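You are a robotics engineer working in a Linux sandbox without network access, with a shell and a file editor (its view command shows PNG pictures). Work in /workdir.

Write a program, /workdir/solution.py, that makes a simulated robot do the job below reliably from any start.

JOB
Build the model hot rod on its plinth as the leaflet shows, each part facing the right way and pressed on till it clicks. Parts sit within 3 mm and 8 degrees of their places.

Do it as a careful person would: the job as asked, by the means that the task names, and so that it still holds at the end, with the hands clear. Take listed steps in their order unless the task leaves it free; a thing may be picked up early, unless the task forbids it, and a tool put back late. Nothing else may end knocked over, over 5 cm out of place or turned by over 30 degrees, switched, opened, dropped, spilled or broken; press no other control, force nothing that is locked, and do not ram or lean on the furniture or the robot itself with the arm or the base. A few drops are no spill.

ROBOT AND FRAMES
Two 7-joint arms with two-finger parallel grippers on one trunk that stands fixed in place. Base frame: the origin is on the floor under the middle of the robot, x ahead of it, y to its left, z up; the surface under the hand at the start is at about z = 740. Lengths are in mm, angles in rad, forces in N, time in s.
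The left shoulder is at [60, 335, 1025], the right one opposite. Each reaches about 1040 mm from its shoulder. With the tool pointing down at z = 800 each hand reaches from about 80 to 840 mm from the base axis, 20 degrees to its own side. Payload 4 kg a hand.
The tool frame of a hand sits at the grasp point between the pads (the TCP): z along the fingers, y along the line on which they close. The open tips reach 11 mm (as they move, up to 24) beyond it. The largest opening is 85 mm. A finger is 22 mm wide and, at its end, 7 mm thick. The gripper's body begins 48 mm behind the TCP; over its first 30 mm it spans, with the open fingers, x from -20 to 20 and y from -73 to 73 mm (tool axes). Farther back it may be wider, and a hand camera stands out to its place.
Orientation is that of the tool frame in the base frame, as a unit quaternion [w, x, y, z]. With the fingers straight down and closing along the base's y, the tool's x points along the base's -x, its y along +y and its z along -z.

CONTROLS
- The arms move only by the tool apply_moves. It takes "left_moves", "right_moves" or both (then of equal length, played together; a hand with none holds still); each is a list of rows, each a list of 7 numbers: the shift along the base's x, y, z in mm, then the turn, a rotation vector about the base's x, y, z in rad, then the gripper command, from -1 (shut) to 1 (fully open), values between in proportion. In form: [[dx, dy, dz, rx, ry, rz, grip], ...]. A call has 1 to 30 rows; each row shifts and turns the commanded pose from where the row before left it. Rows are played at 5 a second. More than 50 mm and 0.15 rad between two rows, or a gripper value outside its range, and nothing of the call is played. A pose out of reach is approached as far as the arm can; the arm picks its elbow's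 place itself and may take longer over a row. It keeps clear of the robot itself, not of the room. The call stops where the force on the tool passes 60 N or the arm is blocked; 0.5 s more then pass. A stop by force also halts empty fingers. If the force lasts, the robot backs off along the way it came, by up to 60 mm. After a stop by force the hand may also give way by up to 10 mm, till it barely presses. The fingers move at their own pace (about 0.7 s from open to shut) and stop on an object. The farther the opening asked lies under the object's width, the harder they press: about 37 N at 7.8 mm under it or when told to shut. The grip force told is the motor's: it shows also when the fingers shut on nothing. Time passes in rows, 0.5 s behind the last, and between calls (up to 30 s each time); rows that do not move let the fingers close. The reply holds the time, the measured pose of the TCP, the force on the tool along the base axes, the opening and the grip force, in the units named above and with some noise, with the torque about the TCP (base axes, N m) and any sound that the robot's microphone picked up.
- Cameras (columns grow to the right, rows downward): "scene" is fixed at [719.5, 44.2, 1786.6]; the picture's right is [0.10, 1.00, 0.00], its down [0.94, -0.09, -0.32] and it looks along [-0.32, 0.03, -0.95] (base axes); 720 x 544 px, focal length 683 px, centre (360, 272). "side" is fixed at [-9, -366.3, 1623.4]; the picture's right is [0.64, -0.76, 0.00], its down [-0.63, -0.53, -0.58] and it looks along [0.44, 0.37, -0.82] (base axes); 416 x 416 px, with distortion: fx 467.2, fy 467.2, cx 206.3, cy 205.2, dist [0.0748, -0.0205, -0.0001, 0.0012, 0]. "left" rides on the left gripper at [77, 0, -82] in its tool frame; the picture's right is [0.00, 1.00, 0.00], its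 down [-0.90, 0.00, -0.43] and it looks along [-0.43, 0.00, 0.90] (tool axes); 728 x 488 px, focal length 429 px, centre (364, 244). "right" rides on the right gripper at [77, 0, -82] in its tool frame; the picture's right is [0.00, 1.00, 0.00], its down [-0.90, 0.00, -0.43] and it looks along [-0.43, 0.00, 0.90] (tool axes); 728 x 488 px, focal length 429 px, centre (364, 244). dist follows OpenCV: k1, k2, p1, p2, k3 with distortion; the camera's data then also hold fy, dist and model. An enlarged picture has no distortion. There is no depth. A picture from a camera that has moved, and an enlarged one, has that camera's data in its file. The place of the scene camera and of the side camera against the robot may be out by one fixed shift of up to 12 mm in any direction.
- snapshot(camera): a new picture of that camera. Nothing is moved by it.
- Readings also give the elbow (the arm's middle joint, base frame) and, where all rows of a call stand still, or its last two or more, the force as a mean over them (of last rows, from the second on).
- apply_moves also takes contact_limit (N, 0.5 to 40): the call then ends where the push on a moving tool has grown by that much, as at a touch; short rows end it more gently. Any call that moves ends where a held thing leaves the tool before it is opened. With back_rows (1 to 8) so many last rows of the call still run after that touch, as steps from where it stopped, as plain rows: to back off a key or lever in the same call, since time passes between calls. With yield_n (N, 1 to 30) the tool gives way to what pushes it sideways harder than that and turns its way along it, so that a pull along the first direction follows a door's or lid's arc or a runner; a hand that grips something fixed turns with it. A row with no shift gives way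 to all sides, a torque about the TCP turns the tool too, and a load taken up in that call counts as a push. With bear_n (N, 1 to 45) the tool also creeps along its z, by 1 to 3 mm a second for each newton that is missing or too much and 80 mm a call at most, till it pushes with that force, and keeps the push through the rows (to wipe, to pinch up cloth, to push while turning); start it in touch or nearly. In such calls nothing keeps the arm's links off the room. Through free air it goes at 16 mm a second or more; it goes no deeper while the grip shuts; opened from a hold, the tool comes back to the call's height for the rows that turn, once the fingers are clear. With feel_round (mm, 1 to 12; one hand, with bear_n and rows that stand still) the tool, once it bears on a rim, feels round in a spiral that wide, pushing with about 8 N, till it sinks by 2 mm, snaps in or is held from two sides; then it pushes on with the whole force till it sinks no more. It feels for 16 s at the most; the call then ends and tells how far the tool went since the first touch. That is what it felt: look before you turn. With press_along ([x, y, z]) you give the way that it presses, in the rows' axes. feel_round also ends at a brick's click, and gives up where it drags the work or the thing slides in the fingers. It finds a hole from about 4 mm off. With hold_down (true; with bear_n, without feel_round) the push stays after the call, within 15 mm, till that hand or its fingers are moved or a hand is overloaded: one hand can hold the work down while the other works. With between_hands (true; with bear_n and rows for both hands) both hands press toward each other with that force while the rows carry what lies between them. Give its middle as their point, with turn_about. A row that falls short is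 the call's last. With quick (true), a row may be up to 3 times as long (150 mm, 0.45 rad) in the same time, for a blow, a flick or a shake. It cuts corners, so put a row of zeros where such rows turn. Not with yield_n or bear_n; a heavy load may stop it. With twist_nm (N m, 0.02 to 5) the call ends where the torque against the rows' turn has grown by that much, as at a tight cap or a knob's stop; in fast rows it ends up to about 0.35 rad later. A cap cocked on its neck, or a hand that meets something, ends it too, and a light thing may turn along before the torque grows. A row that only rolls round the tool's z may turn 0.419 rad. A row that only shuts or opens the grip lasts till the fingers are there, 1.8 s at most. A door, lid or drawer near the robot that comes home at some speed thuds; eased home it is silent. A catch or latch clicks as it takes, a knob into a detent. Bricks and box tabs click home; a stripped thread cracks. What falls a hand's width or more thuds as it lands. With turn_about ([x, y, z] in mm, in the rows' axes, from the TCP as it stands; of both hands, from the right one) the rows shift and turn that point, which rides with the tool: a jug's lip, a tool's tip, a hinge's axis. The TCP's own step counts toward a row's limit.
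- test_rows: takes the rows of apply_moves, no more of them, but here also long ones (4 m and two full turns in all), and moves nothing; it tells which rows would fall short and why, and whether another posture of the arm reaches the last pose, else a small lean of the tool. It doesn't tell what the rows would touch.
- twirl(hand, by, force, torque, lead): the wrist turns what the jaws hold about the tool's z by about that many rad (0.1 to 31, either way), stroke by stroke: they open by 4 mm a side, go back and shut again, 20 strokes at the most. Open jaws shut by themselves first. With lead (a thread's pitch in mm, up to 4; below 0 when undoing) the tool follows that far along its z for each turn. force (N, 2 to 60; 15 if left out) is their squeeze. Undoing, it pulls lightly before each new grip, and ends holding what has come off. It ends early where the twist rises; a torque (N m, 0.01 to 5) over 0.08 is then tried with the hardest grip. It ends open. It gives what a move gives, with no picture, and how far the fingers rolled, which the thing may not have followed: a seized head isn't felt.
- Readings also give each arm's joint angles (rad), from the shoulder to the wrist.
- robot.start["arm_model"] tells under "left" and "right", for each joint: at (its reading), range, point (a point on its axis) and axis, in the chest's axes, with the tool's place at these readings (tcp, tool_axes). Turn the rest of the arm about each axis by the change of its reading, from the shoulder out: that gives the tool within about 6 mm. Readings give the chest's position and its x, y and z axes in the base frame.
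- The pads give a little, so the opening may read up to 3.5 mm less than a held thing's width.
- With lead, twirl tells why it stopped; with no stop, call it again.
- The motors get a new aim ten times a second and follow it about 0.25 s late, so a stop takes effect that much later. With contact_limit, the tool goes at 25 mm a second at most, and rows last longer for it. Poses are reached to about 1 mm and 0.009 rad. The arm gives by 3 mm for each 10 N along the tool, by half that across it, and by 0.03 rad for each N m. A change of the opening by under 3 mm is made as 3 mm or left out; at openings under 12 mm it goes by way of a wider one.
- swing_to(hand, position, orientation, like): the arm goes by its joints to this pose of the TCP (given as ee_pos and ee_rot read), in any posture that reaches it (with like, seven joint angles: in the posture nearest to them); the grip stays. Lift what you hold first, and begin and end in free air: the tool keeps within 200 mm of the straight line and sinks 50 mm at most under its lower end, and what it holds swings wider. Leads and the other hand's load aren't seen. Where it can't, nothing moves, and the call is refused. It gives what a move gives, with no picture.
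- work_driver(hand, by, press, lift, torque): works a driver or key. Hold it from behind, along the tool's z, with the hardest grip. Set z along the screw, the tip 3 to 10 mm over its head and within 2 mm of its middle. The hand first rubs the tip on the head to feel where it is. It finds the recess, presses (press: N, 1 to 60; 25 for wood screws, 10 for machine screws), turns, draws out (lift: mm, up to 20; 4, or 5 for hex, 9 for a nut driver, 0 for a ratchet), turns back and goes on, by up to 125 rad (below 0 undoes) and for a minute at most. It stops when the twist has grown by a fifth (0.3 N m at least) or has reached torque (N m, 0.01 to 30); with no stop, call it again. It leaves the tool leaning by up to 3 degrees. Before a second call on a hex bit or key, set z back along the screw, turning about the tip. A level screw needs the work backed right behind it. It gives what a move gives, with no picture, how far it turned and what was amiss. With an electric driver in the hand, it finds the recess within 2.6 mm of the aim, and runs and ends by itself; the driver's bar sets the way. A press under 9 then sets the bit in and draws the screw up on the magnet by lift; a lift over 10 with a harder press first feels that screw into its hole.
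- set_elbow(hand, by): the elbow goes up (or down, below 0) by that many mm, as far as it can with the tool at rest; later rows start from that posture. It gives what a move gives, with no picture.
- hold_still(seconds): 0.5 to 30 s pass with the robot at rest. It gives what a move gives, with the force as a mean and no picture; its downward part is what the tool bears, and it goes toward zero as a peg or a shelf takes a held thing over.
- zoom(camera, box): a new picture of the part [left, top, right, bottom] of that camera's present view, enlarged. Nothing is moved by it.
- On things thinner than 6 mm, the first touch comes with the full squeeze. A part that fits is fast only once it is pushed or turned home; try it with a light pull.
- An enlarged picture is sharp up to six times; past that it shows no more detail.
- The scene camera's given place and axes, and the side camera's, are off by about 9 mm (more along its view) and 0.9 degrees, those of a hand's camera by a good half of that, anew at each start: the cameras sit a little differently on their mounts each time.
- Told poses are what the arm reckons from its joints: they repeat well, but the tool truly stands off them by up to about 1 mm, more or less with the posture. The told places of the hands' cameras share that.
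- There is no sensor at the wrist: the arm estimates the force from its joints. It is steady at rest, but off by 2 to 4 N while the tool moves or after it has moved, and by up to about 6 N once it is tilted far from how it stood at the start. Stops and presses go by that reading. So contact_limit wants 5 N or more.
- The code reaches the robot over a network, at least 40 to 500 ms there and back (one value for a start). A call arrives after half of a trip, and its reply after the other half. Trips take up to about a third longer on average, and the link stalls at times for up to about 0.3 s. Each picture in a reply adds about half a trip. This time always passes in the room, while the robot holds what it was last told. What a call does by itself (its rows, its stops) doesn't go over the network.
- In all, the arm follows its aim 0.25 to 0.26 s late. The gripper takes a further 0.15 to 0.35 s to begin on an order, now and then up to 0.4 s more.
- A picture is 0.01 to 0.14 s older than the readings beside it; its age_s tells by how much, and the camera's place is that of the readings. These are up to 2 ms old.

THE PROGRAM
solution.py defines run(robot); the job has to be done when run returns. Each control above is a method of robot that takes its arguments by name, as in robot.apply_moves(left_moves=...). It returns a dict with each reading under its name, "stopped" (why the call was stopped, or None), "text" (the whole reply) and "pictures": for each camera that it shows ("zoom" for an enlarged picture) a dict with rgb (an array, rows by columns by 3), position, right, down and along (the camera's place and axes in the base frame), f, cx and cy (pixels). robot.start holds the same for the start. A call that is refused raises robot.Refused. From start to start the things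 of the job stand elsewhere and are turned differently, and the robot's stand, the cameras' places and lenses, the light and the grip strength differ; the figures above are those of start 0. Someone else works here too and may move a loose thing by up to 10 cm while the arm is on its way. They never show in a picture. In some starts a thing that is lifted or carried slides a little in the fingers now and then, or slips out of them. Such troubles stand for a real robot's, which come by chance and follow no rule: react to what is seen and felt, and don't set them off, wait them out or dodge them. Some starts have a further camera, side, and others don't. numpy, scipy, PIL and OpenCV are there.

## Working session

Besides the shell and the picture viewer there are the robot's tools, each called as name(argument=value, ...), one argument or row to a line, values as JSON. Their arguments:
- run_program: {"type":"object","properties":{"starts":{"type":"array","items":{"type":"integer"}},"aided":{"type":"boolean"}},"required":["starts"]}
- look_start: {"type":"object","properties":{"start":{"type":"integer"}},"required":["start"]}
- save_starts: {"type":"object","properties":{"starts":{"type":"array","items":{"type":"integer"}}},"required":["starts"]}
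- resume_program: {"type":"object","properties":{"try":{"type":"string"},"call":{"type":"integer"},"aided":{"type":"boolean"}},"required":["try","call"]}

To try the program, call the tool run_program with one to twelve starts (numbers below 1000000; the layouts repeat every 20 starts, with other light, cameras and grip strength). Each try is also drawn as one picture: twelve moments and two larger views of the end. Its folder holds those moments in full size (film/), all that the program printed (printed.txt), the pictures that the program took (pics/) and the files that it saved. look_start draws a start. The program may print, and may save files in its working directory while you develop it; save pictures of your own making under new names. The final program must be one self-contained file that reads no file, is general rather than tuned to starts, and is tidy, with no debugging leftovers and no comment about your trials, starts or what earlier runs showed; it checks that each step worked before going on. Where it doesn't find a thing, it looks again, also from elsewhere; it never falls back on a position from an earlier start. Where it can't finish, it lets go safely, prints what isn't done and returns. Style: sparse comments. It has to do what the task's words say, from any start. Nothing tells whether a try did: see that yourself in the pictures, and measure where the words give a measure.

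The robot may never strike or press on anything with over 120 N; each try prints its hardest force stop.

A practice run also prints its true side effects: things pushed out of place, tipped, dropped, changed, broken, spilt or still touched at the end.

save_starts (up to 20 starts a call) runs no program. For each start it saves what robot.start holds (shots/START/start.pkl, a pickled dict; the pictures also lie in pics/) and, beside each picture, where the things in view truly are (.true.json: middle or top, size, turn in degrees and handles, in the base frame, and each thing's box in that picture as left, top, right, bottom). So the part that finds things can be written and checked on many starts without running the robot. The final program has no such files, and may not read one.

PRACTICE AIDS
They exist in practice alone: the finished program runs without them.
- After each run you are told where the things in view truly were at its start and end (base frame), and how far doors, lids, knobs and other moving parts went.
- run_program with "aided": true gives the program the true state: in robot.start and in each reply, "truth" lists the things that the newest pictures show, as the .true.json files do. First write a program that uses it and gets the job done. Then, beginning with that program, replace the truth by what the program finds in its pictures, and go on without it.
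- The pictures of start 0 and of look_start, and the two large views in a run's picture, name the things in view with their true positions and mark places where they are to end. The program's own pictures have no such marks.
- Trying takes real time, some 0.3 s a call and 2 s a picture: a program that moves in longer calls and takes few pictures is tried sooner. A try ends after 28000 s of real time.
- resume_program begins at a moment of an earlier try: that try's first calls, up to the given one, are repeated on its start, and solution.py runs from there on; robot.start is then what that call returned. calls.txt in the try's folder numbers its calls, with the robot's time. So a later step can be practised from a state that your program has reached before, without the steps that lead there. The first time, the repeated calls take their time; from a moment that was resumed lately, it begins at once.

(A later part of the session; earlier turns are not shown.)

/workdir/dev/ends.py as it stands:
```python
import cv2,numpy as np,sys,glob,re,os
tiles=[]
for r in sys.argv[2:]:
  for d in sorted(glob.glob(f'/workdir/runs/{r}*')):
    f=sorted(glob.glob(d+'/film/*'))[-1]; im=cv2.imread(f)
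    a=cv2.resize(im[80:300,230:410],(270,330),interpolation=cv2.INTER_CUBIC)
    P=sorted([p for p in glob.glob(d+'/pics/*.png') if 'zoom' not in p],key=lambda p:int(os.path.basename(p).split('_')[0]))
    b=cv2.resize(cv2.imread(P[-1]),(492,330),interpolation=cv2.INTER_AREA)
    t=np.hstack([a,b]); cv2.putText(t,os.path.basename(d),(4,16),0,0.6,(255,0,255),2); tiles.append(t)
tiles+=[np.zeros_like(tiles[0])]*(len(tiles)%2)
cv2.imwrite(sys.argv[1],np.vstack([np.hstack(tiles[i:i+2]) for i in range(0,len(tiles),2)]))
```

run_program(
  starts=[448,449,450,452,453,454,456],
)

```text
start 448: the program ran to its end; ended at 2161 s after 1296 calls; force stops 0; side effects: none; picture: runs/056_start448/film.png
truly, at the start (base frame, mm): chassis plinth middle [420.0, 129.0, 767.0], turned -148.0 degrees; narrow wheel middle [302.0, 451.0, 768.0], turned -89.0 degrees; narrow wheel middle [305.0, 361.0, 768.0], turned -89.0 degrees; wide wheel middle [312.0, -74.0, 773.0], turned -89.0 degrees; wide wheel middle [314.0, -164.0, 773.0], turned -89.0 degrees; engine block middle [380.0, 362.0, 766.0], turned 35.0 degrees; ribbed blower middle [586.0, 365.0, 755.0], turned -49.0 degrees; air scoop middle [414.0, 550.0, 751.0], turned -22.0 degrees; radiator middle [475.0, 376.0, 754.0], turned 52.0 degrees; headlamp bar middle [365.0, 427.0, 750.0], turned 179.0 degrees; exhaust stack middle [434.0, 481.0, 755.0], turned 7.0 degrees; exhaust stack middle [542.0, 465.0, 765.0], turned -90.0 degrees; car body middle [430.0, -105.0, 766.0], turned -90.0 degrees; bucket seat middle [480.0, -322.0, 751.0], turned 46.0 degrees; bucket seat middle [371.0, -269.0, 759.0], turned -78.0 degrees; steering column middle [423.0, -299.0, 754.0], turned 34.0 degrees
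truly, at the end (base frame, mm): chassis plinth middle [420.0, 130.0, 767.0], turned -148.0 degrees; narrow wheel middle [472.0, 213.0, 777.0], turned -148.0 degrees; narrow wheel middle [517.0, 141.0, 777.0], turned -148.0 degrees; wide wheel middle [332.0, 127.0, 782.0], turned -148.0 degrees; wide wheel middle [379.0, 53.0, 782.0], turned -148.0 degrees; engine block middle [458.0, 154.0, 806.0], turned -148.0 degrees; ribbed blower middle [465.0, 158.0, 828.0], turned -148.0 degrees; air scoop middle [461.0, 156.0, 842.0], turned -147.0 degrees; radiator middle [494.0, 176.0, 811.0], turned -148.0 degrees; headlamp bar middle [508.0, 185.0, 800.0], turned -148.0 degrees; exhaust stack middle [443.0, 184.0, 805.0], turned 32.0 degrees; exhaust stack middle [478.0, 127.0, 805.0], turned -148.0 degrees; car body middle [398.0, 116.0, 807.0], turned -148.0 degrees; bucket seat middle [378.0, 119.0, 819.0], turned -148.0 degrees; bucket seat middle [391.0, 97.0, 819.0], turned -148.0 degrees; steering column middle [402.0, 134.0, 819.0], turned -148.0 degrees
Trying the seat again, because the seat is not in the grip.
Trying the seat again, because the seat is not where it was.
The hot rod is built.

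start 449: the program ran to its end; ended at 3174 s after 1466 calls; force stops 0; side effects: none; picture: runs/056_start449/film.png
truly, at the start (base frame, mm): chassis plinth middle [427.0, 29.0, 767.0], turned 173.0 degrees; narrow wheel middle [292.0, 332.0, 768.0], turned -94.0 degrees; narrow wheel middle [286.0, 242.0, 768.0], turned -94.0 degrees; wide wheel middle [288.0, -181.0, 773.0], turned -89.0 degrees; wide wheel middle [289.0, -271.0, 773.0], turned -89.0 degrees; engine block middle [379.0, 254.0, 766.0], turned -36.0 degrees; ribbed blower middle [520.0, 333.0, 758.0], turned 11.0 degrees; air scoop middle [535.0, 505.0, 751.0], turned 139.0 degrees; radiator middle [458.0, 324.0, 754.0], turned -32.0 degrees; headlamp bar middle [551.0, 248.0, 754.0], turned 26.0 degrees; exhaust stack middle [494.0, 425.0, 755.0], turned 66.0 degrees; exhaust stack middle [543.0, 415.0, 765.0], turned -90.0 degrees; car body middle [430.0, -155.0, 766.0], turned -90.0 degrees; bucket seat middle [515.0, -260.0, 759.0], turned -143.0 degrees; bucket seat middle [415.0, -278.0, 759.0], turned -169.0 degrees; steering column middle [542.0, -321.0, 758.0], turned -20.0 degrees
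truly, at the end (base frame, mm): chassis plinth middle [429.0, 30.0, 767.0], turned 173.0 degrees; narrow wheel middle [521.0, 62.0, 777.0], turned 173.0 degrees; narrow wheel middle [511.0, -22.0, 777.0], turned 173.0 degrees; wide wheel middle [358.0, 83.0, 782.0], turned 173.0 degrees; wide wheel middle [348.0, -4.0, 782.0], turned 173.0 degrees; engine block middle [473.0, 25.0, 806.0], turned 173.0 degrees; ribbed blower middle [481.0, 24.0, 828.0], turned 173.0 degrees; air scoop middle [477.0, 25.0, 842.0], turned 173.0 degrees; radiator middle [515.0, 20.0, 811.0], turned 173.0 degrees; headlamp bar middle [532.0, 18.0, 800.0], turned 174.0 degrees; exhaust stack middle [480.0, 58.0, 805.0], turned -7.0 degrees; exhaust stack middle [472.0, -9.0, 805.0], turned 174.0 degrees; car body middle [403.0, 34.0, 807.0], turned 173.0 degrees; bucket seat middle [388.0, 48.0, 819.0], turned 173.0 degrees; bucket seat middle [385.0, 23.0, 819.0], turned 173.0 degrees; steering column middle [417.0, 45.0, 819.0], turned 173.0 degrees
Trying the radiator again, because the left arm was stopped: stopped (left hand): the held thing left the tool; the commanded pose is now the measured one.
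Trying the windscreen again, because the windscreen does not go onto its peg.
The hot rod is built.

start 450: the program ran to its end; ended at 2557 s after 1409 calls; force stops 0; side effects: none; picture: runs/056_start450/film.png
truly, at the start (base frame, mm): chassis plinth middle [449.0, 15.0, 767.0], turned 15.0 degrees; narrow wheel middle [301.0, 325.0, 768.0], turned -92.0 degrees; narrow wheel middle [297.0, 235.0, 768.0], turned -92.0 degrees; wide wheel middle [311.0, -208.0, 773.0], turned -90.0 degrees; wide wheel middle [311.0, -298.0, 773.0], turned -90.0 degrees; engine block middle [389.0, 183.0, 766.0], turned 149.0 degrees; ribbed blower middle [534.0, 158.0, 758.0], turned 16.0 degrees; air scoop middle [610.0, 355.0, 747.0], turned 76.0 degrees; radiator middle [565.0, 216.0, 754.0], turned 66.0 degrees; headlamp bar middle [440.0, 272.0, 754.0], turned 75.0 degrees; exhaust stack middle [444.0, 318.0, 755.0], turned -9.0 degrees; exhaust stack middle [350.0, 335.0, 747.0], turned -16.0 degrees; car body middle [414.0, -207.0, 766.0], turned 8.0 degrees; bucket seat middle [395.0, -363.0, 759.0], turned 98.0 degrees; bucket seat middle [518.0, -404.0, 759.0], turned -158.0 degrees; steering column middle [401.0, -447.0, 748.0], turned 174.0 degrees
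truly, at the end (base frame, mm): chassis plinth middle [450.0, 14.0, 767.0], turned 15.0 degrees; narrow wheel middle [376.0, -49.0, 777.0], turned 15.0 degrees; narrow wheel middle [354.0, 32.0, 777.0], turned 15.0 degrees; wide wheel middle [534.0, -9.0, 782.0], turned 15.0 degrees; wide wheel middle [512.0, 76.0, 782.0], turned 15.0 degrees; engine block middle [406.0, 3.0, 806.0], turned 15.0 degrees; ribbed blower middle [399.0, 1.0, 828.0], turned 15.0 degrees; air scoop middle [402.0, 2.0, 842.0], turned 15.0 degrees; radiator middle [366.0, -8.0, 811.0], turned 15.0 degrees; headlamp bar middle [349.0, -13.0, 800.0], turned 15.0 degrees; exhaust stack middle [395.0, 34.0, 805.0], turned 16.0 degrees; exhaust stack middle [412.0, -31.0, 805.0], turned -165.0 degrees; car body middle [475.0, 21.0, 807.0], turned 15.0 degrees; bucket seat middle [494.0, 13.0, 819.0], turned 15.0 degrees; bucket seat middle [487.0, 37.0, 819.0], turned 15.0 degrees; steering column middle [466.0, 6.0, 819.0], turned 16.0 degrees
Trying the steering column again, because the right hand did not get through: stopped in row 3 (right hand): the force on the tool changed by as much as was asked; the commanded pose now lies on the row's line, as far along as the tool got.
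Trying the roll bar again, because the right arm was stopped: stopped (right hand): the held thing left the tool; the commanded pose is now the measured one.
The hot rod is built.

start 452: the program ran to its end; ended at 2356 s after 1359 calls; force stops 0; side effects: none; picture: runs/056_start452/film.png
truly, at the start (base frame, mm): chassis plinth middle [495.0, 28.0, 767.0], turned -30.0 degrees; narrow wheel middle [343.0, 305.0, 768.0], turned -90.0 degrees; narrow wheel middle [343.0, 215.0, 768.0], turned -90.0 degrees; wide wheel middle [338.0, -167.0, 773.0], turned -92.0 degrees; wide wheel middle [336.0, -257.0, 773.0], turned -92.0 degrees; engine block middle [441.0, 288.0, 766.0], turned 163.0 degrees; ribbed blower middle [526.0, 323.0, 758.0], turned 161.0 degrees; air scoop middle [510.0, 443.0, 752.0], turned -53.0 degrees; radiator middle [556.0, 187.0, 754.0], turned -101.0 degrees; headlamp bar middle [527.0, 264.0, 754.0], turned 137.0 degrees; exhaust stack middle [544.0, 384.0, 755.0], turned -172.0 degrees; exhaust stack middle [595.0, 384.0, 755.0], turned 77.0 degrees; car body middle [443.0, -209.0, 766.0], turned -67.0 degrees; bucket seat middle [438.0, -366.0, 759.0], turned 38.0 degrees; bucket seat middle [563.0, -339.0, 759.0], turned -177.0 degrees; steering column middle [491.0, -431.0, 750.0], turned 121.0 degrees
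truly, at the end (base frame, mm): chassis plinth middle [495.0, 28.0, 767.0], turned -30.0 degrees; narrow wheel middle [398.0, 36.0, 777.0], turned -30.0 degrees; narrow wheel middle [440.0, 109.0, 777.0], turned -30.0 degrees; wide wheel middle [539.0, -48.0, 782.0], turned -30.0 degrees; wide wheel middle [583.0, 28.0, 782.0], turned -30.0 degrees; engine block middle [457.0, 51.0, 806.0], turned -30.0 degrees; ribbed blower middle [450.0, 55.0, 828.0], turned -30.0 degrees; air scoop middle [453.0, 53.0, 842.0], turned -29.0 degrees; radiator middle [420.0, 72.0, 811.0], turned -30.0 degrees; headlamp bar middle [405.0, 80.0, 800.0], turned -30.0 degrees; exhaust stack middle [437.0, 23.0, 805.0], turned 150.0 degrees; exhaust stack middle [471.0, 82.0, 805.0], turned -30.0 degrees; car body middle [518.0, 15.0, 807.0], turned -30.0 degrees; bucket seat middle [525.0, -4.0, 819.0], turned -30.0 degrees; bucket seat middle [538.0, 18.0, 819.0], turned -30.0 degrees; steering column middle [501.0, 11.0, 819.0], turned -31.0 degrees
Trying the seat again, because the seat is not in the grip.
Trying the windscreen again, because the right hand did not get through: stopped in row 1 (right hand): the force on the tool changed by as much as was asked; the commanded pose now lies on the row's line, as far along as the tool got.
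The hot rod is built.

start 453: the program ran to its end; ended at 2221 s after 1258 calls; force stops 0; side effects: none; picture: runs/056_start453/film.png
truly, at the start (base frame, mm): chassis plinth middle [435.0, 79.0, 767.0], turned 169.0 degrees; narrow wheel middle [299.0, 366.0, 768.0], turned -84.0 degrees; narrow wheel middle [308.0, 277.0, 768.0], turned -84.0 degrees; wide wheel middle [289.0, -129.0, 773.0], turned -92.0 degrees; wide wheel middle [286.0, -219.0, 773.0], turned -92.0 degrees; engine block middle [566.0, 359.0, 766.0], turned 166.0 degrees; ribbed blower middle [358.0, 332.0, 750.0], turned 96.0 degrees; air scoop middle [411.0, 468.0, 757.0], turned 13.0 degrees; radiator middle [446.0, 376.0, 754.0], turned 93.0 degrees; headlamp bar middle [493.0, 352.0, 754.0], turned 24.0 degrees; exhaust stack middle [355.0, 408.0, 749.0], turned -154.0 degrees; exhaust stack middle [543.0, 415.0, 765.0], turned -90.0 degrees; car body middle [429.0, -142.0, 766.0], turned -90.0 degrees; bucket seat middle [457.0, -266.0, 759.0], turned -81.0 degrees; bucket seat middle [415.0, -336.0, 759.0], turned 72.0 degrees; steering column middle [530.0, -307.0, 758.0], turned -117.0 degrees
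truly, at the end (base frame, mm): chassis plinth middle [436.0, 80.0, 767.0], turned 169.0 degrees; narrow wheel middle [530.0, 105.0, 777.0], turned 169.0 degrees; narrow wheel middle [514.0, 22.0, 777.0], turned 169.0 degrees; wide wheel middle [370.0, 138.0, 782.0], turned 169.0 degrees; wide wheel middle [353.0, 52.0, 782.0], turned 169.0 degrees; engine block middle [480.0, 72.0, 806.0], turned 168.0 degrees; ribbed blower middle [488.0, 70.0, 828.0], turned 169.0 degrees; air scoop middle [484.0, 71.0, 842.0], turned 169.0 degrees; radiator middle [521.0, 63.0, 811.0], turned 169.0 degrees; headlamp bar middle [538.0, 60.0, 800.0], turned 169.0 degrees; exhaust stack middle [477.0, 38.0, 805.0], turned 169.0 degrees; exhaust stack middle [490.0, 104.0, 805.0], turned -11.0 degrees; car body middle [410.0, 85.0, 807.0], turned 169.0 degrees; bucket seat middle [392.0, 76.0, 819.0], turned 169.0 degrees; bucket seat middle [397.0, 101.0, 819.0], turned 169.0 degrees; steering column middle [425.0, 95.0, 819.0], turned 169.0 degrees
The hot rod is built.

start 454: the program ran to its end; ended at 2316 s after 1198 calls; force stops 0; side effects: none; picture: runs/056_start454/film.png
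truly, at the start (base frame, mm): chassis plinth middle [425.0, 12.0, 767.0], turned -64.0 degrees; narrow wheel middle [299.0, 374.0, 768.0], turned -90.0 degrees; narrow wheel middle [300.0, 284.0, 768.0], turned -90.0 degrees; wide wheel middle [316.0, -214.0, 773.0], turned -88.0 degrees; wide wheel middle [320.0, -304.0, 773.0], turned -88.0 degrees; engine block middle [437.0, 214.0, 766.0], turned 172.0 degrees; ribbed blower middle [366.0, 347.0, 758.0], turned -30.0 degrees; air scoop middle [413.0, 411.0, 757.0], turned 95.0 degrees; radiator middle [476.0, 300.0, 754.0], turned 102.0 degrees; headlamp bar middle [568.0, 255.0, 750.0], turned -3.0 degrees; exhaust stack middle [485.0, 390.0, 755.0], turned -125.0 degrees; exhaust stack middle [533.0, 369.0, 765.0], turned -93.0 degrees; car body middle [430.0, -205.0, 766.0], turned -90.0 degrees; bucket seat middle [600.0, -391.0, 755.0], turned 97.0 degrees; bucket seat middle [446.0, -392.0, 759.0], turned 1.0 degrees; steering column middle [517.0, -356.0, 758.0], turned 45.0 degrees
truly, at the end (base frame, mm): chassis plinth middle [426.0, 12.0, 767.0], turned -64.0 degrees; narrow wheel middle [349.0, 73.0, 777.0], turned -64.0 degrees; narrow wheel middle [425.0, 110.0, 777.0], turned -64.0 degrees; wide wheel middle [419.0, -75.0, 782.0], turned -64.0 degrees; wide wheel middle [498.0, -37.0, 782.0], turned -64.0 degrees; engine block middle [406.0, 52.0, 806.0], turned -64.0 degrees; ribbed blower middle [403.0, 60.0, 828.0], turned -64.0 degrees; air scoop middle [404.0, 56.0, 842.0], turned -64.0 degrees; radiator middle [388.0, 90.0, 811.0], turned -64.0 degrees; headlamp bar middle [380.0, 106.0, 800.0], turned -64.0 degrees; exhaust stack middle [374.0, 41.0, 805.0], turned 116.0 degrees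; exhaust stack middle [435.0, 70.0, 805.0], turned -64.0 degrees; car body middle [437.0, -11.0, 807.0], turned -64.0 degrees; bucket seat middle [433.0, -31.0, 819.0], turned -64.0 degrees; bucket seat middle [455.0, -20.0, 819.0], turned -64.0 degrees; steering column middle [420.0, -6.0, 819.0], turned -64.0 degrees
Trying the body again, because the body is not in the grip.
Trying the body again, because the body is not where it was.
The hot rod is built.

start 456: the program ran to its end; ended at 2528 s after 1399 calls; force stops 0; side effects: none; picture: runs/056_start456/film.png
truly, at the start (base frame, mm): chassis plinth middle [491.0, 149.0, 767.0], turned -159.0 degrees; narrow wheel middle [365.0, 408.0, 768.0], turned -100.0 degrees; narrow wheel middle [349.0, 319.0, 768.0], turned -100.0 degrees; wide wheel middle [358.0, -146.0, 773.0], turned -90.0 degrees; wide wheel middle [359.0, -236.0, 773.0], turned -90.0 degrees; engine block middle [586.0, 377.0, 766.0], turned 92.0 degrees; ribbed blower middle [600.0, 299.0, 758.0], turned 162.0 degrees; air scoop middle [561.0, 524.0, 757.0], turned -58.0 degrees; radiator middle [518.0, 308.0, 754.0], turned -146.0 degrees; headlamp bar middle [489.0, 432.0, 754.0], turned 170.0 degrees; exhaust stack middle [557.0, 472.0, 755.0], turned -97.0 degrees; exhaust stack middle [387.0, 478.0, 747.0], turned -29.0 degrees; car body middle [499.0, -17.0, 763.0], turned 89.0 degrees; bucket seat middle [496.0, -267.0, 759.0], turned 145.0 degrees; bucket seat middle [584.0, -271.0, 759.0], turned 6.0 degrees; steering column middle [649.0, -283.0, 748.0], turned -91.0 degrees
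truly, at the end (base frame, mm): chassis plinth middle [492.0, 148.0, 767.0], turned -159.0 degrees; narrow wheel middle [560.0, 219.0, 777.0], turned -159.0 degrees; narrow wheel middle [590.0, 140.0, 777.0], turned -159.0 degrees; wide wheel middle [406.0, 162.0, 782.0], turned -159.0 degrees; wide wheel middle [437.0, 80.0, 782.0], turned -159.0 degrees; engine block middle [534.0, 164.0, 806.0], turned -159.0 degrees; ribbed blower middle [542.0, 167.0, 828.0], turned -159.0 degrees; air scoop middle [538.0, 166.0, 842.0], turned -159.0 degrees; radiator middle [574.0, 179.0, 811.0], turned -159.0 degrees; headlamp bar middle [590.0, 185.0, 800.0], turned -159.0 degrees; exhaust stack middle [525.0, 197.0, 805.0], turned 21.0 degrees; exhaust stack middle [549.0, 134.0, 805.0], turned -159.0 degrees; car body middle [468.0, 139.0, 807.0], turned -159.0 degrees; bucket seat middle [458.0, 121.0, 819.0], turned -159.0 degrees; bucket seat middle [449.0, 145.0, 819.0], turned -159.0 degrees; steering column middle [475.0, 155.0, 819.0], turned -160.0 degrees
Trying the steering column again, because the fingers have no room to put the steering column on.
Trying the windscreen again, because the fingers have no room to put the windscreen on.
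The hot rod is built.
```

```bash
cd /workdir; python3 dev/ends.py /tmp/ends.png 056_start
```

```text
(no output)
```

View /tmp/ends.png

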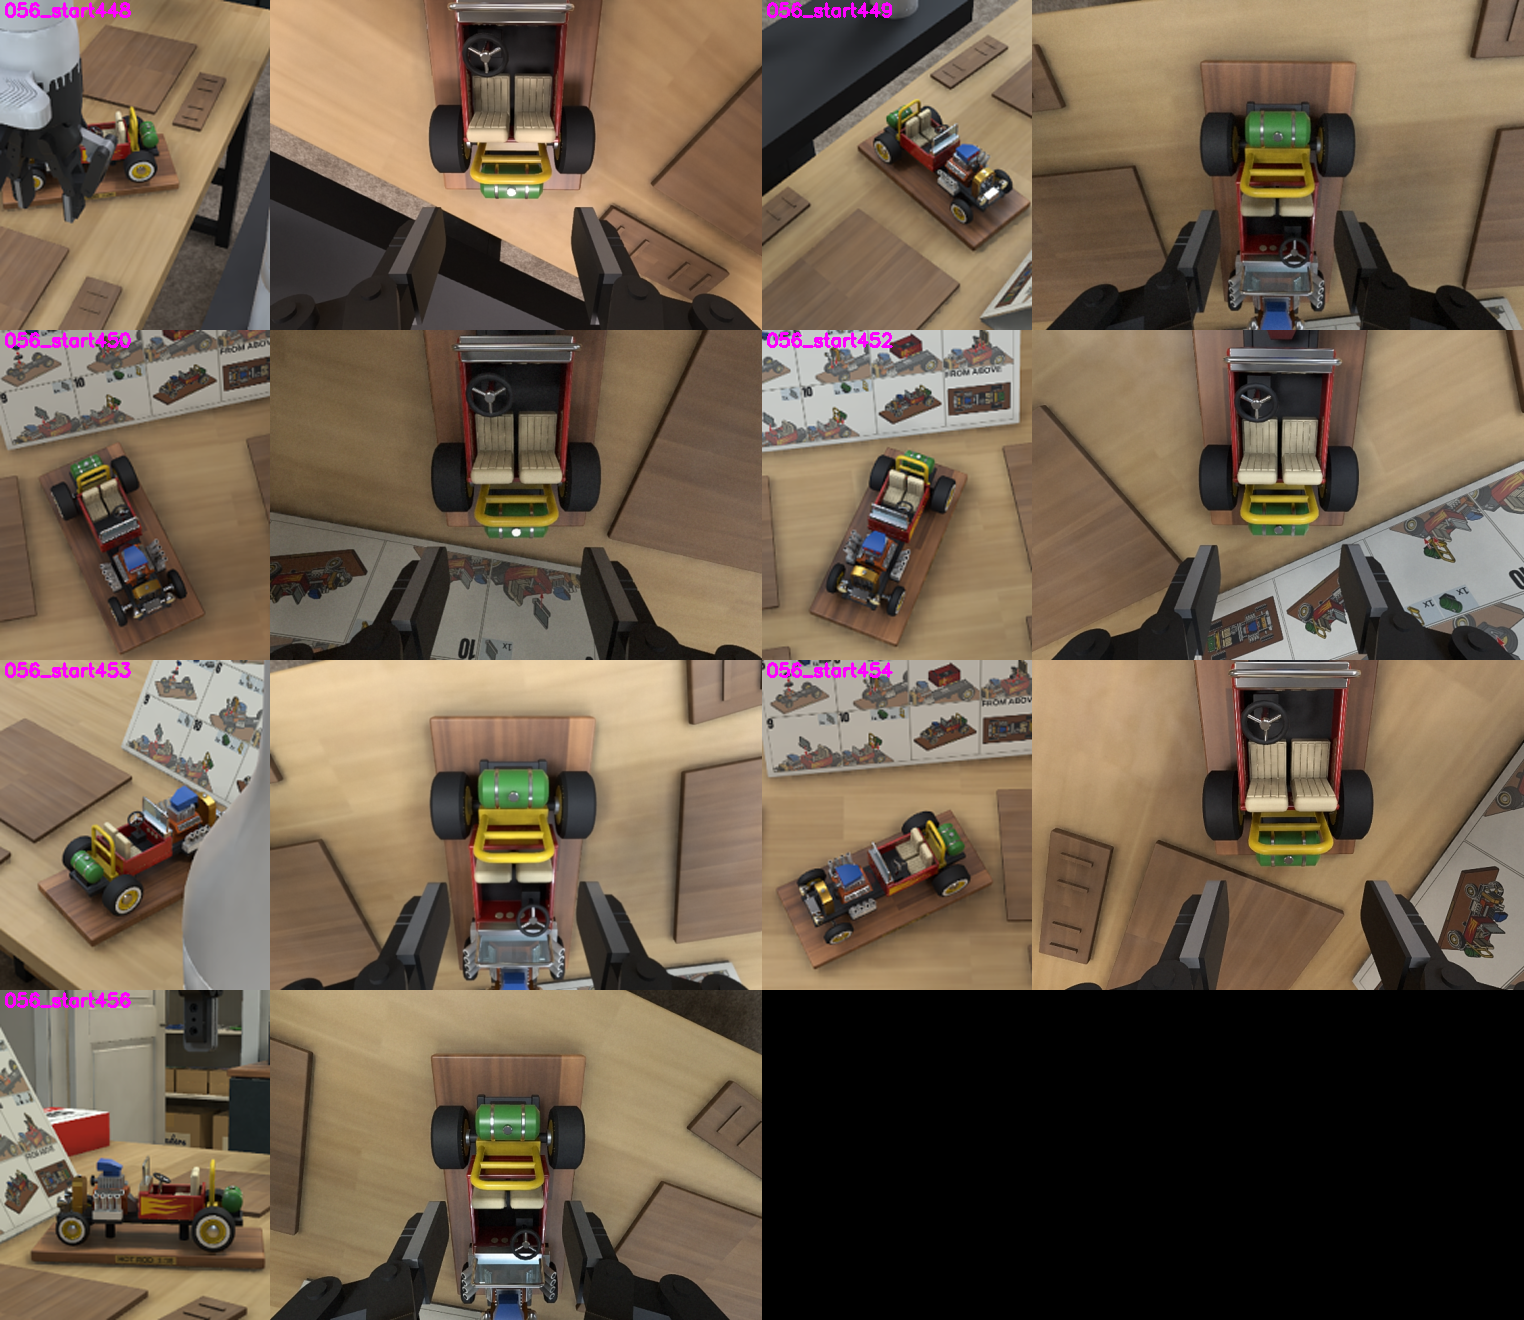

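run_program(
  starts=[457,458,459,461,462,464,480],
)

```text
start 457: the program ran to its end; ended at 2393 s after 1241 calls; force stops 0; side effects: none; picture: runs/057_start457/film.png
truly, at the start (base frame, mm): chassis plinth middle [524.0, 24.0, 767.0], turned -17.0 degrees; narrow wheel middle [408.0, 357.0, 768.0], turned -96.0 degrees; narrow wheel middle [400.0, 268.0, 768.0], turned -96.0 degrees; wide wheel middle [412.0, -178.0, 773.0], turned -102.0 degrees; wide wheel middle [393.0, -266.0, 773.0], turned -102.0 degrees; engine block middle [498.0, 212.0, 766.0], turned 1.0 degrees; ribbed blower middle [634.0, 297.0, 758.0], turned 51.0 degrees; air scoop middle [693.0, 435.0, 752.0], turned -175.0 degrees; radiator middle [679.0, 221.0, 753.0], turned 0.0 degrees; headlamp bar middle [590.0, 255.0, 754.0], turned 7.0 degrees; exhaust stack middle [585.0, 356.0, 755.0], turned -175.0 degrees; exhaust stack middle [643.0, 365.0, 765.0], turned -90.0 degrees; car body middle [557.0, -141.0, 765.0], turned -74.0 degrees; bucket seat middle [487.0, -326.0, 759.0], turned -35.0 degrees; bucket seat middle [444.0, -350.0, 755.0], turned -20.0 degrees; steering column middle [643.0, -394.0, 755.0], turned -115.0 degrees
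truly, at the end (base frame, mm): chassis plinth middle [524.0, 23.0, 767.0], turned -16.0 degrees; narrow wheel middle [428.0, 7.0, 777.0], turned -16.0 degrees; narrow wheel middle [452.0, 88.0, 777.0], turned -16.0 degrees; wide wheel middle [585.0, -40.0, 782.0], turned -16.0 degrees; wide wheel middle [610.0, 44.0, 782.0], turned -16.0 degrees; engine block middle [481.0, 36.0, 806.0], turned -16.0 degrees; ribbed blower middle [474.0, 38.0, 828.0], turned -16.0 degrees; air scoop middle [477.0, 37.0, 842.0], turned -18.0 degrees; radiator middle [441.0, 47.0, 811.0], turned -16.0 degrees; headlamp bar middle [425.0, 52.0, 800.0], turned -17.0 degrees; exhaust stack middle [469.0, 4.0, 805.0], turned 165.0 degrees; exhaust stack middle [488.0, 69.0, 805.0], turned -16.0 degrees; car body middle [549.0, 16.0, 807.0], turned -16.0 degrees; bucket seat middle [561.0, -1.0, 819.0], turned -16.0 degrees; bucket seat middle [568.0, 24.0, 819.0], turned -17.0 degrees; steering column middle [534.0, 7.0, 819.0], turned -16.0 degrees
The hot rod is built.

start 458: the program ran to its end; ended at 2551 s after 1236 calls; force stops 0; side effects: none; picture: runs/057_start458/film.png
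truly, at the start (base frame, mm): chassis plinth middle [501.0, 79.0, 767.0], turned 19.0 degrees; narrow wheel middle [344.0, 385.0, 768.0], turned -94.0 degrees; narrow wheel middle [337.0, 295.0, 768.0], turned -94.0 degrees; wide wheel middle [355.0, -112.0, 773.0], turned -86.0 degrees; wide wheel middle [361.0, -202.0, 773.0], turned -86.0 degrees; engine block middle [481.0, 312.0, 766.0], turned -46.0 degrees; ribbed blower middle [455.0, 425.0, 758.0], turned -90.0 degrees; air scoop middle [572.0, 542.0, 749.0], turned 63.0 degrees; radiator middle [411.0, 301.0, 751.0], turned -180.0 degrees; headlamp bar middle [538.0, 403.0, 754.0], turned 131.0 degrees; exhaust stack middle [407.0, 444.0, 747.0], turned -179.0 degrees; exhaust stack middle [592.0, 465.0, 765.0], turned -90.0 degrees; car body middle [458.0, -91.0, 766.0], turned -125.0 degrees; bucket seat middle [470.0, -234.0, 759.0], turned -87.0 degrees; bucket seat middle [436.0, -301.0, 757.0], turned 176.0 degrees; steering column middle [625.0, -257.0, 755.0], turned -37.0 degrees
truly, at the end (base frame, mm): chassis plinth middle [501.0, 78.0, 767.0], turned 19.0 degrees; narrow wheel middle [431.0, 10.0, 777.0], turned 19.0 degrees; narrow wheel middle [404.0, 90.0, 777.0], turned 19.0 degrees; wide wheel middle [559.0, 144.0, 782.0], turned -161.0 degrees; wide wheel middle [587.0, 61.0, 782.0], turned -161.0 degrees; engine block middle [459.0, 64.0, 806.0], turned 19.0 degrees; ribbed blower middle [451.0, 61.0, 828.0], turned 18.0 degrees; air scoop middle [455.0, 62.0, 842.0], turned 19.0 degrees; radiator middle [419.0, 50.0, 811.0], turned 18.0 degrees; headlamp bar middle [403.0, 45.0, 800.0], turned 19.0 degrees; exhaust stack middle [445.0, 95.0, 805.0], turned 19.0 degrees; exhaust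 stack middle [467.0, 31.0, 805.0], turned -161.0 degrees; car body middle [526.0, 87.0, 807.0], turned 19.0 degrees; bucket seat middle [545.0, 80.0, 819.0], turned 19.0 degrees; bucket seat middle [537.0, 104.0, 819.0], turned 18.0 degrees; steering column middle [518.0, 71.0, 819.0], turned 18.0 degrees
Trying the windscreen again, because the right arm was stopped: stopped (right hand): the held thing left the tool; the commanded pose is now the measured one.
The hot rod is built.

start 459: the program ran to its end; ended at 2378 s after 1249 calls; force stops 0; side effects: none; picture: runs/057_start459/film.png
truly, at the start (base frame, mm): chassis plinth middle [442.0, 1.0, 767.0], turned -22.0 degrees; narrow wheel middle [316.0, 335.0, 768.0], turned -92.0 degrees; narrow wheel middle [313.0, 245.0, 768.0], turned -92.0 degrees; wide wheel middle [302.0, -178.0, 773.0], turned -83.0 degrees; wide wheel middle [313.0, -267.0, 773.0], turned -83.0 degrees; engine block middle [573.0, 289.0, 766.0], turned 7.0 degrees; ribbed blower middle [491.0, 177.0, 758.0], turned -155.0 degrees; air scoop middle [449.0, 409.0, 757.0], turned 23.0 degrees; radiator middle [418.0, 220.0, 754.0], turned 143.0 degrees; headlamp bar middle [477.0, 295.0, 754.0], turned 112.0 degrees; exhaust stack middle [460.0, 345.0, 755.0], turned 33.0 degrees; exhaust stack middle [331.0, 159.0, 747.0], turned -47.0 degrees; car body middle [406.0, -190.0, 766.0], turned -33.0 degrees; bucket seat middle [480.0, -358.0, 759.0], turned -85.0 degrees; bucket seat middle [516.0, -355.0, 759.0], turned -52.0 degrees; steering column middle [403.0, -390.0, 754.0], turned 102.0 degrees
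truly, at the end (base frame, mm): chassis plinth middle [442.0, 3.0, 767.0], turned -22.0 degrees; narrow wheel middle [345.0, -4.0, 777.0], turned -22.0 degrees; narrow wheel middle [376.0, 74.0, 777.0], turned -22.0 degrees; wide wheel middle [496.0, -66.0, 782.0], turned -22.0 degrees; wide wheel middle [529.0, 16.0, 782.0], turned -22.0 degrees; engine block middle [400.0, 19.0, 806.0], turned -22.0 degrees; ribbed blower middle [393.0, 22.0, 828.0], turned -22.0 degrees; air scoop middle [396.0, 21.0, 842.0], turned -22.0 degrees; radiator middle [361.0, 35.0, 811.0], turned -22.0 degrees; headlamp bar middle [345.0, 41.0, 800.0], turned -21.0 degrees; exhaust stack middle [410.0, 52.0, 805.0], turned -22.0 degrees; exhaust stack middle [385.0, -11.0, 805.0], turned 158.0 degrees; car body middle [466.0, -7.0, 807.0], turned -22.0 degrees; bucket seat middle [486.0, -1.0, 819.0], turned -21.0 degrees; bucket seat middle [476.0, -25.0, 819.0], turned -22.0 degrees; steering column middle [450.0, -14.0, 819.0], turned -22.0 degrees
The hot rod is built.

start 461: the program ran to its end; ended at 2928 s after 1720 calls; force stops 0; side effects: rod steering on the floor; picture: runs/057_start461/film.png
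truly, at the start (base frame, mm): chassis plinth middle [399.0, 83.0, 767.0], turned -157.0 degrees; narrow wheel middle [240.0, 382.0, 768.0], turned -91.0 degrees; narrow wheel middle [238.0, 292.0, 768.0], turned -91.0 degrees; wide wheel middle [256.0, -124.0, 773.0], turned -93.0 degrees; wide wheel middle [251.0, -214.0, 773.0], turned -93.0 degrees; engine block middle [329.0, 305.0, 766.0], turned 63.0 degrees; ribbed blower middle [381.0, 391.0, 758.0], turned -70.0 degrees; air scoop middle [355.0, 446.0, 757.0], turned -90.0 degrees; radiator middle [429.0, 235.0, 753.0], turned -90.0 degrees; headlamp bar middle [480.0, 306.0, 754.0], turned -85.0 degrees; exhaust stack middle [302.0, 421.0, 747.0], turned 99.0 degrees; exhaust stack middle [493.0, 415.0, 765.0], turned -90.0 degrees; car body middle [326.0, -117.0, 766.0], turned -89.0 degrees; bucket seat middle [501.0, -382.0, 755.0], turned 99.0 degrees; bucket seat middle [308.0, -348.0, 751.0], turned 54.0 degrees; steering column middle [438.0, -302.0, 758.0], turned -52.0 degrees
truly, at the end (base frame, mm): chassis plinth middle [400.0, 83.0, 767.0], turned -157.0 degrees; narrow wheel middle [465.0, 156.0, 777.0], turned -157.0 degrees; narrow wheel middle [497.0, 78.0, 777.0], turned -157.0 degrees; wide wheel middle [313.0, 95.0, 782.0], turned -157.0 degrees; wide wheel middle [347.0, 13.0, 782.0], turned -157.0 degrees; engine block middle [441.0, 101.0, 806.0], turned -157.0 degrees; ribbed blower middle [448.0, 104.0, 828.0], turned -157.0 degrees; air scoop middle [445.0, 102.0, 842.0], turned -157.0 degrees; radiator middle [480.0, 117.0, 811.0], turned -157.0 degrees; headlamp bar middle [496.0, 123.0, 800.0], turned -158.0 degrees; exhaust stack middle [431.0, 133.0, 805.0], turned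 23.0 degrees; exhaust stack middle [457.0, 71.0, 805.0], turned -157.0 degrees; car body middle [376.0, 73.0, 807.0], turned -157.0 degrees; bucket seat middle [501.0, -382.0, 755.0], turned 99.0 degrees; bucket seat middle [308.0, -348.0, 751.0], turned 54.0 degrees; steering column middle [273.0, -362.0, 11.0], turned -74.0 degrees
Trying the steering column again, because the steering column is not where it was.
Not done, because the steering column is nowhere to be seen. Still to go on: steering column, seat, seat, windscreen, tank, roll bar

start 462: the program ran to its end; ended at 2627 s after 1357 calls; force stops 0; side effects: none; picture: runs/057_start462/film.png
truly, at the start (base frame, mm): chassis plinth middle [482.0, 151.0, 767.0], turned -5.0 degrees; narrow wheel middle [348.0, 463.0, 768.0], turned -88.0 degrees; narrow wheel middle [351.0, 373.0, 768.0], turned -88.0 degrees; wide wheel middle [339.0, -29.0, 773.0], turned -86.0 degrees; wide wheel middle [344.0, -119.0, 773.0], turned -86.0 degrees; engine block middle [545.0, 386.0, 766.0], turned -138.0 degrees; ribbed blower middle [629.0, 398.0, 758.0], turned -58.0 degrees; air scoop middle [555.0, 577.0, 757.0], turned 77.0 degrees; radiator middle [412.0, 444.0, 751.0], turned 180.0 degrees; headlamp bar middle [432.0, 327.0, 752.0], turned -90.0 degrees; exhaust stack middle [404.0, 502.0, 747.0], turned -94.0 degrees; exhaust stack middle [509.0, 524.0, 755.0], turned -82.0 degrees; car body middle [477.0, -68.0, 766.0], turned 85.0 degrees; bucket seat middle [521.0, -274.0, 755.0], turned 102.0 degrees; bucket seat middle [535.0, -165.0, 759.0], turned -81.0 degrees; steering column middle [452.0, -204.0, 758.0], turned -70.0 degrees
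truly, at the end (base frame, mm): chassis plinth middle [509.0, 204.0, 767.0], turned -11.0 degrees; narrow wheel middle [415.0, 179.0, 777.0], turned -11.0 degrees; narrow wheel middle [431.0, 262.0, 777.0], turned -11.0 degrees; wide wheel middle [576.0, 146.0, 782.0], turned -11.0 degrees; wide wheel middle [592.0, 233.0, 782.0], turned -11.0 degrees; engine block middle [466.0, 212.0, 806.0], turned -11.0 degrees; ribbed blower middle [458.0, 214.0, 828.0], turned -10.0 degrees; air scoop middle [461.0, 213.0, 842.0], turned -11.0 degrees; radiator middle [424.0, 220.0, 811.0], turned -11.0 degrees; headlamp bar middle [407.0, 224.0, 800.0], turned -11.0 degrees; exhaust stack middle [469.0, 246.0, 805.0], turned -11.0 degrees; exhaust stack middle [456.0, 180.0, 805.0], turned 169.0 degrees; car body middle [535.0, 199.0, 807.0], turned -11.0 degrees; bucket seat middle [553.0, 208.0, 819.0], turned -11.0 degrees; bucket seat middle [548.0, 184.0, 819.0], turned -11.0 degrees; steering column middle [520.0, 189.0, 819.0], turned -11.0 degrees
Trying the narrow wheel again, because the car has been moved.
The hot rod is built.

start 464: the program ran to its end; ended at 2755 s after 1395 calls; force stops 0; side effects: none; picture: runs/057_start464/film.png
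truly, at the start (base frame, mm): chassis plinth middle [403.0, 23.0, 767.0], turned 92.0 degrees; narrow wheel middle [247.0, 286.0, 768.0], turned -90.0 degrees; narrow wheel middle [248.0, 196.0, 768.0], turned -90.0 degrees; wide wheel middle [263.0, -156.0, 773.0], turned -91.0 degrees; wide wheel middle [261.0, -246.0, 773.0], turned -91.0 degrees; engine block middle [328.0, 335.0, 766.0], turned 51.0 degrees; ribbed blower middle [449.0, 222.0, 758.0], turned -87.0 degrees; air scoop middle [474.0, 421.0, 757.0], turned -34.0 degrees; radiator middle [520.0, 191.0, 754.0], turned -47.0 degrees; headlamp bar middle [521.0, 290.0, 754.0], turned 141.0 degrees; exhaust stack middle [447.0, 352.0, 755.0], turned 163.0 degrees; exhaust stack middle [493.0, 365.0, 765.0], turned -90.0 degrees; car body middle [356.0, -239.0, 766.0], turned -4.0 degrees; bucket seat middle [439.0, -366.0, 759.0], turned -130.0 degrees; bucket seat middle [434.0, -326.0, 759.0], turned 12.0 degrees; steering column middle [519.0, -333.0, 755.0], turned 3.0 degrees
truly, at the end (base frame, mm): chassis plinth middle [406.0, 23.0, 767.0], turned 92.0 degrees; narrow wheel middle [451.0, -63.0, 777.0], turned 92.0 degrees; narrow wheel middle [367.0, -67.0, 777.0], turned 92.0 degrees; wide wheel middle [446.0, 100.0, 782.0], turned 92.0 degrees; wide wheel middle [358.0, 97.0, 782.0], turned 92.0 degrees; engine block middle [407.0, -22.0, 806.0], turned 92.0 degrees; ribbed blower middle [408.0, -30.0, 828.0], turned 92.0 degrees; air scoop middle [408.0, -26.0, 842.0], turned 93.0 degrees; radiator middle [409.0, -64.0, 811.0], turned 92.0 degrees; headlamp bar middle [410.0, -81.0, 800.0], turned 92.0 degrees; exhaust stack middle [441.0, -24.0, 805.0], turned -88.0 degrees; exhaust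 stack middle [374.0, -27.0, 805.0], turned 92.0 degrees; car body middle [404.0, 49.0, 807.0], turned 92.0 degrees; bucket seat middle [391.0, 64.0, 819.0], turned 92.0 degrees; bucket seat middle [416.0, 65.0, 819.0], turned 93.0 degrees; steering column middle [418.0, 37.0, 819.0], turned 92.0 degrees
Trying the windscreen again, because the right arm was stopped: stopped (right hand): the held thing left the tool; the commanded pose is now the measured one.
Trying the tank again, because the fingers have no room to put the tank on.
Trying the tank again, because the fingers have no room to put the tank on.
The hot rod is built.

start 480: the program ran to its end; ended at 2415 s after 1287 calls; force stops 0; side effects: none; picture: runs/057_start480/film.png
truly, at the start (base frame, mm): chassis plinth middle [520.0, 70.0, 767.0], turned -90.0 degrees; narrow wheel middle [339.0, 420.0, 768.0], turned -87.0 degrees; narrow wheel middle [344.0, 331.0, 768.0], turned -87.0 degrees; wide wheel middle [361.0, -154.0, 773.0], turned -96.0 degrees; wide wheel middle [352.0, -244.0, 773.0], turned -96.0 degrees; engine block middle [436.0, 259.0, 766.0], turned -139.0 degrees; ribbed blower middle [642.0, 350.0, 750.0], turned 82.0 degrees; air scoop middle [445.0, 495.0, 751.0], turned -164.0 degrees; radiator middle [604.0, 291.0, 754.0], turned -126.0 degrees; headlamp bar middle [438.0, 370.0, 754.0], turned 88.0 degrees; exhaust stack middle [522.0, 415.0, 765.0], turned 90.0 degrees; exhaust stack middle [567.0, 407.0, 755.0], turned -1.0 degrees; car body middle [438.0, -210.0, 766.0], turned 43.0 degrees; bucket seat middle [566.0, -324.0, 759.0], turned -173.0 degrees; bucket seat middle [400.0, -278.0, 755.0], turned -12.0 degrees; steering column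 middle [431.0, -326.0, 754.0], turned -89.0 degrees
truly, at the end (base frame, mm): chassis plinth middle [521.0, 70.0, 767.0], turned -90.0 degrees; narrow wheel middle [479.0, 158.0, 777.0], turned -90.0 degrees; narrow wheel middle [563.0, 158.0, 777.0], turned -90.0 degrees; wide wheel middle [565.0, -6.0, 782.0], turned 90.0 degrees; wide wheel middle [477.0, -6.0, 782.0], turned 90.0 degrees; engine block middle [521.0, 115.0, 806.0], turned -90.0 degrees; ribbed blower middle [521.0, 123.0, 828.0], turned -90.0 degrees; air scoop middle [521.0, 119.0, 842.0], turned -90.0 degrees; radiator middle [521.0, 157.0, 811.0], turned -90.0 degrees; headlamp bar middle [521.0, 174.0, 800.0], turned -90.0 degrees; exhaust stack middle [554.0, 118.0, 805.0], turned -90.0 degrees; exhaust stack middle [487.0, 118.0, 805.0], turned 90.0 degrees; car body middle [521.0, 44.0, 807.0], turned -90.0 degrees; bucket seat middle [508.0, 28.0, 819.0], turned -91.0 degrees; bucket seat middle [533.0, 28.0, 819.0], turned -90.0 degrees; steering column middle [508.0, 56.0, 819.0], turned -91.0 degrees
The hot rod is built.
```

```bash
cd /workdir; python3 dev/ends.py /tmp/ends.png 057_start; ls runs/057_start461/film; python3 - <<'E'
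rows=[l.split() for l in open('runs/057_start461/calls.txt') if l[0].isdigit()]
t0=0;out=[]
ab={'apply_moves':'m','swing_to':'S','hold_still':'h','snapshot':'p','zoom':'z','set_elbow':'E','test_rows':'T'}
for r in rows:
    n,t,k=int(r[0]),float(r[1]),r[3]
    if n%40==0: out.append(f'\n[{n} {t:.0f}s]')
    if 760<=n<1120: out.append(ab.get(k,k)+(f'{t-t0:.1f}' if k in('apply_moves',) else str(n) if k in('zoom','snapshot') else ''))
    t0=t
print(' '.join(out).split('[760')[1].split('[1120')[0])
E
```

```text
00_0s.png
01_59s.png
02_152s.png
03_287s.png
04_458s.png
05_707s.png
06_968s.png
07_1257s.png
08_1551s.png
09_1939s.png
10_2401s.png
11_2928s.png
 1264s] m3.0 m0.7 m1.9 m1.6 m0.8 m1.1 S S h z769 m4.2 m2.6 m0.9 m2.0 m1.4 m1.0 S S S m1.6 h z781 m1.2 h z784 m3.6 m2.3 m0.7 m1.7 m1.6 m0.8 m1.0 S S h z795 p796 m1.1 m3.8 h 
[800 1347s] z800 p801 m1.2 m0.9 m0.8 m6.5 m1.2 m1.2 m1.2 m1.1 m1.2 m1.2 m2.0 m1.6 m1.0 m0.8 h p817 h z819 S S S S m1.4 h z826 m1.2 h z829 m5.2 m2.3 m0.8 m1.7 m1.6 m0.8 m1.1 S S S 
[840 1417s] h z841 p842 m1.8 m4.5 h z846 p847 m1.1 m0.9 m0.7 m6.6 m1.0 m0.9 m1.2 m1.2 m1.2 m1.1 m1.2 m1.6 m1.8 m1.6 m1.1 m0.7 h p865 h z867 S S m1.0 h z872 m1.3 h z875 m3.8 m2.3 m0.7 m1.7 
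[880 1480s] m1.6 m0.8 m1.3 S S S h z887 m4.3 m1.9 m1.0 m2.0 m1.5 m1.2 S S m1.5 h z898 m1.3 h z901 h m0.8 m0.8 S h z907 z908 z909 z910 S h z913 z914 z915 z916 S h z919 
[920 1541s] z920 z921 z922 S h z925 z926 z927 z928 S h z931 z932 z933 z934 S h z937 z938 z939 z940 S h z943 z944 z945 z946 S h z949 z950 z951 z952 S h z955 z956 z957 z958 S 
[960 1609s] h z961 z962 z963 z964 S S S S h z970 z971 z972 z973 S S S S S S h z981 z982 z983 z984 S S S h z989 z990 z991 z992 S h z995 z996 z997 z998 S 
[1000 1684s] h z1001 z1002 z1003 z1004 S h z1007 z1008 z1009 z1010 S S h z1014 z1015 z1016 z1017 S h z1020 z1021 z1022 z1023 S h z1026 z1027 z1028 z1029 S h z1032 z1033 z1034 z1035 S h z1038 z1039 
[1040 1750s] z1040 z1041 S h z1044 z1045 z1046 z1047 S S h z1051 z1052 z1053 z1054 S h z1057 z1058 z1059 z1060 S S h z1064 z1065 z1066 z1067 S h z1070 z1071 z1072 z1073 S S h z1077 z1078 z1079 
[1080 1800s] z1080 S h z1083 z1084 z1085 z1086 S h z1089 z1090 z1091 z1092 S h z1095 z1096 z1097 z1098 S h z1101 z1102 z1103 z1104 S h z1107 z1108 z1109 z1110 S S h z1114 z1115 z1116 z1117 S h 
```

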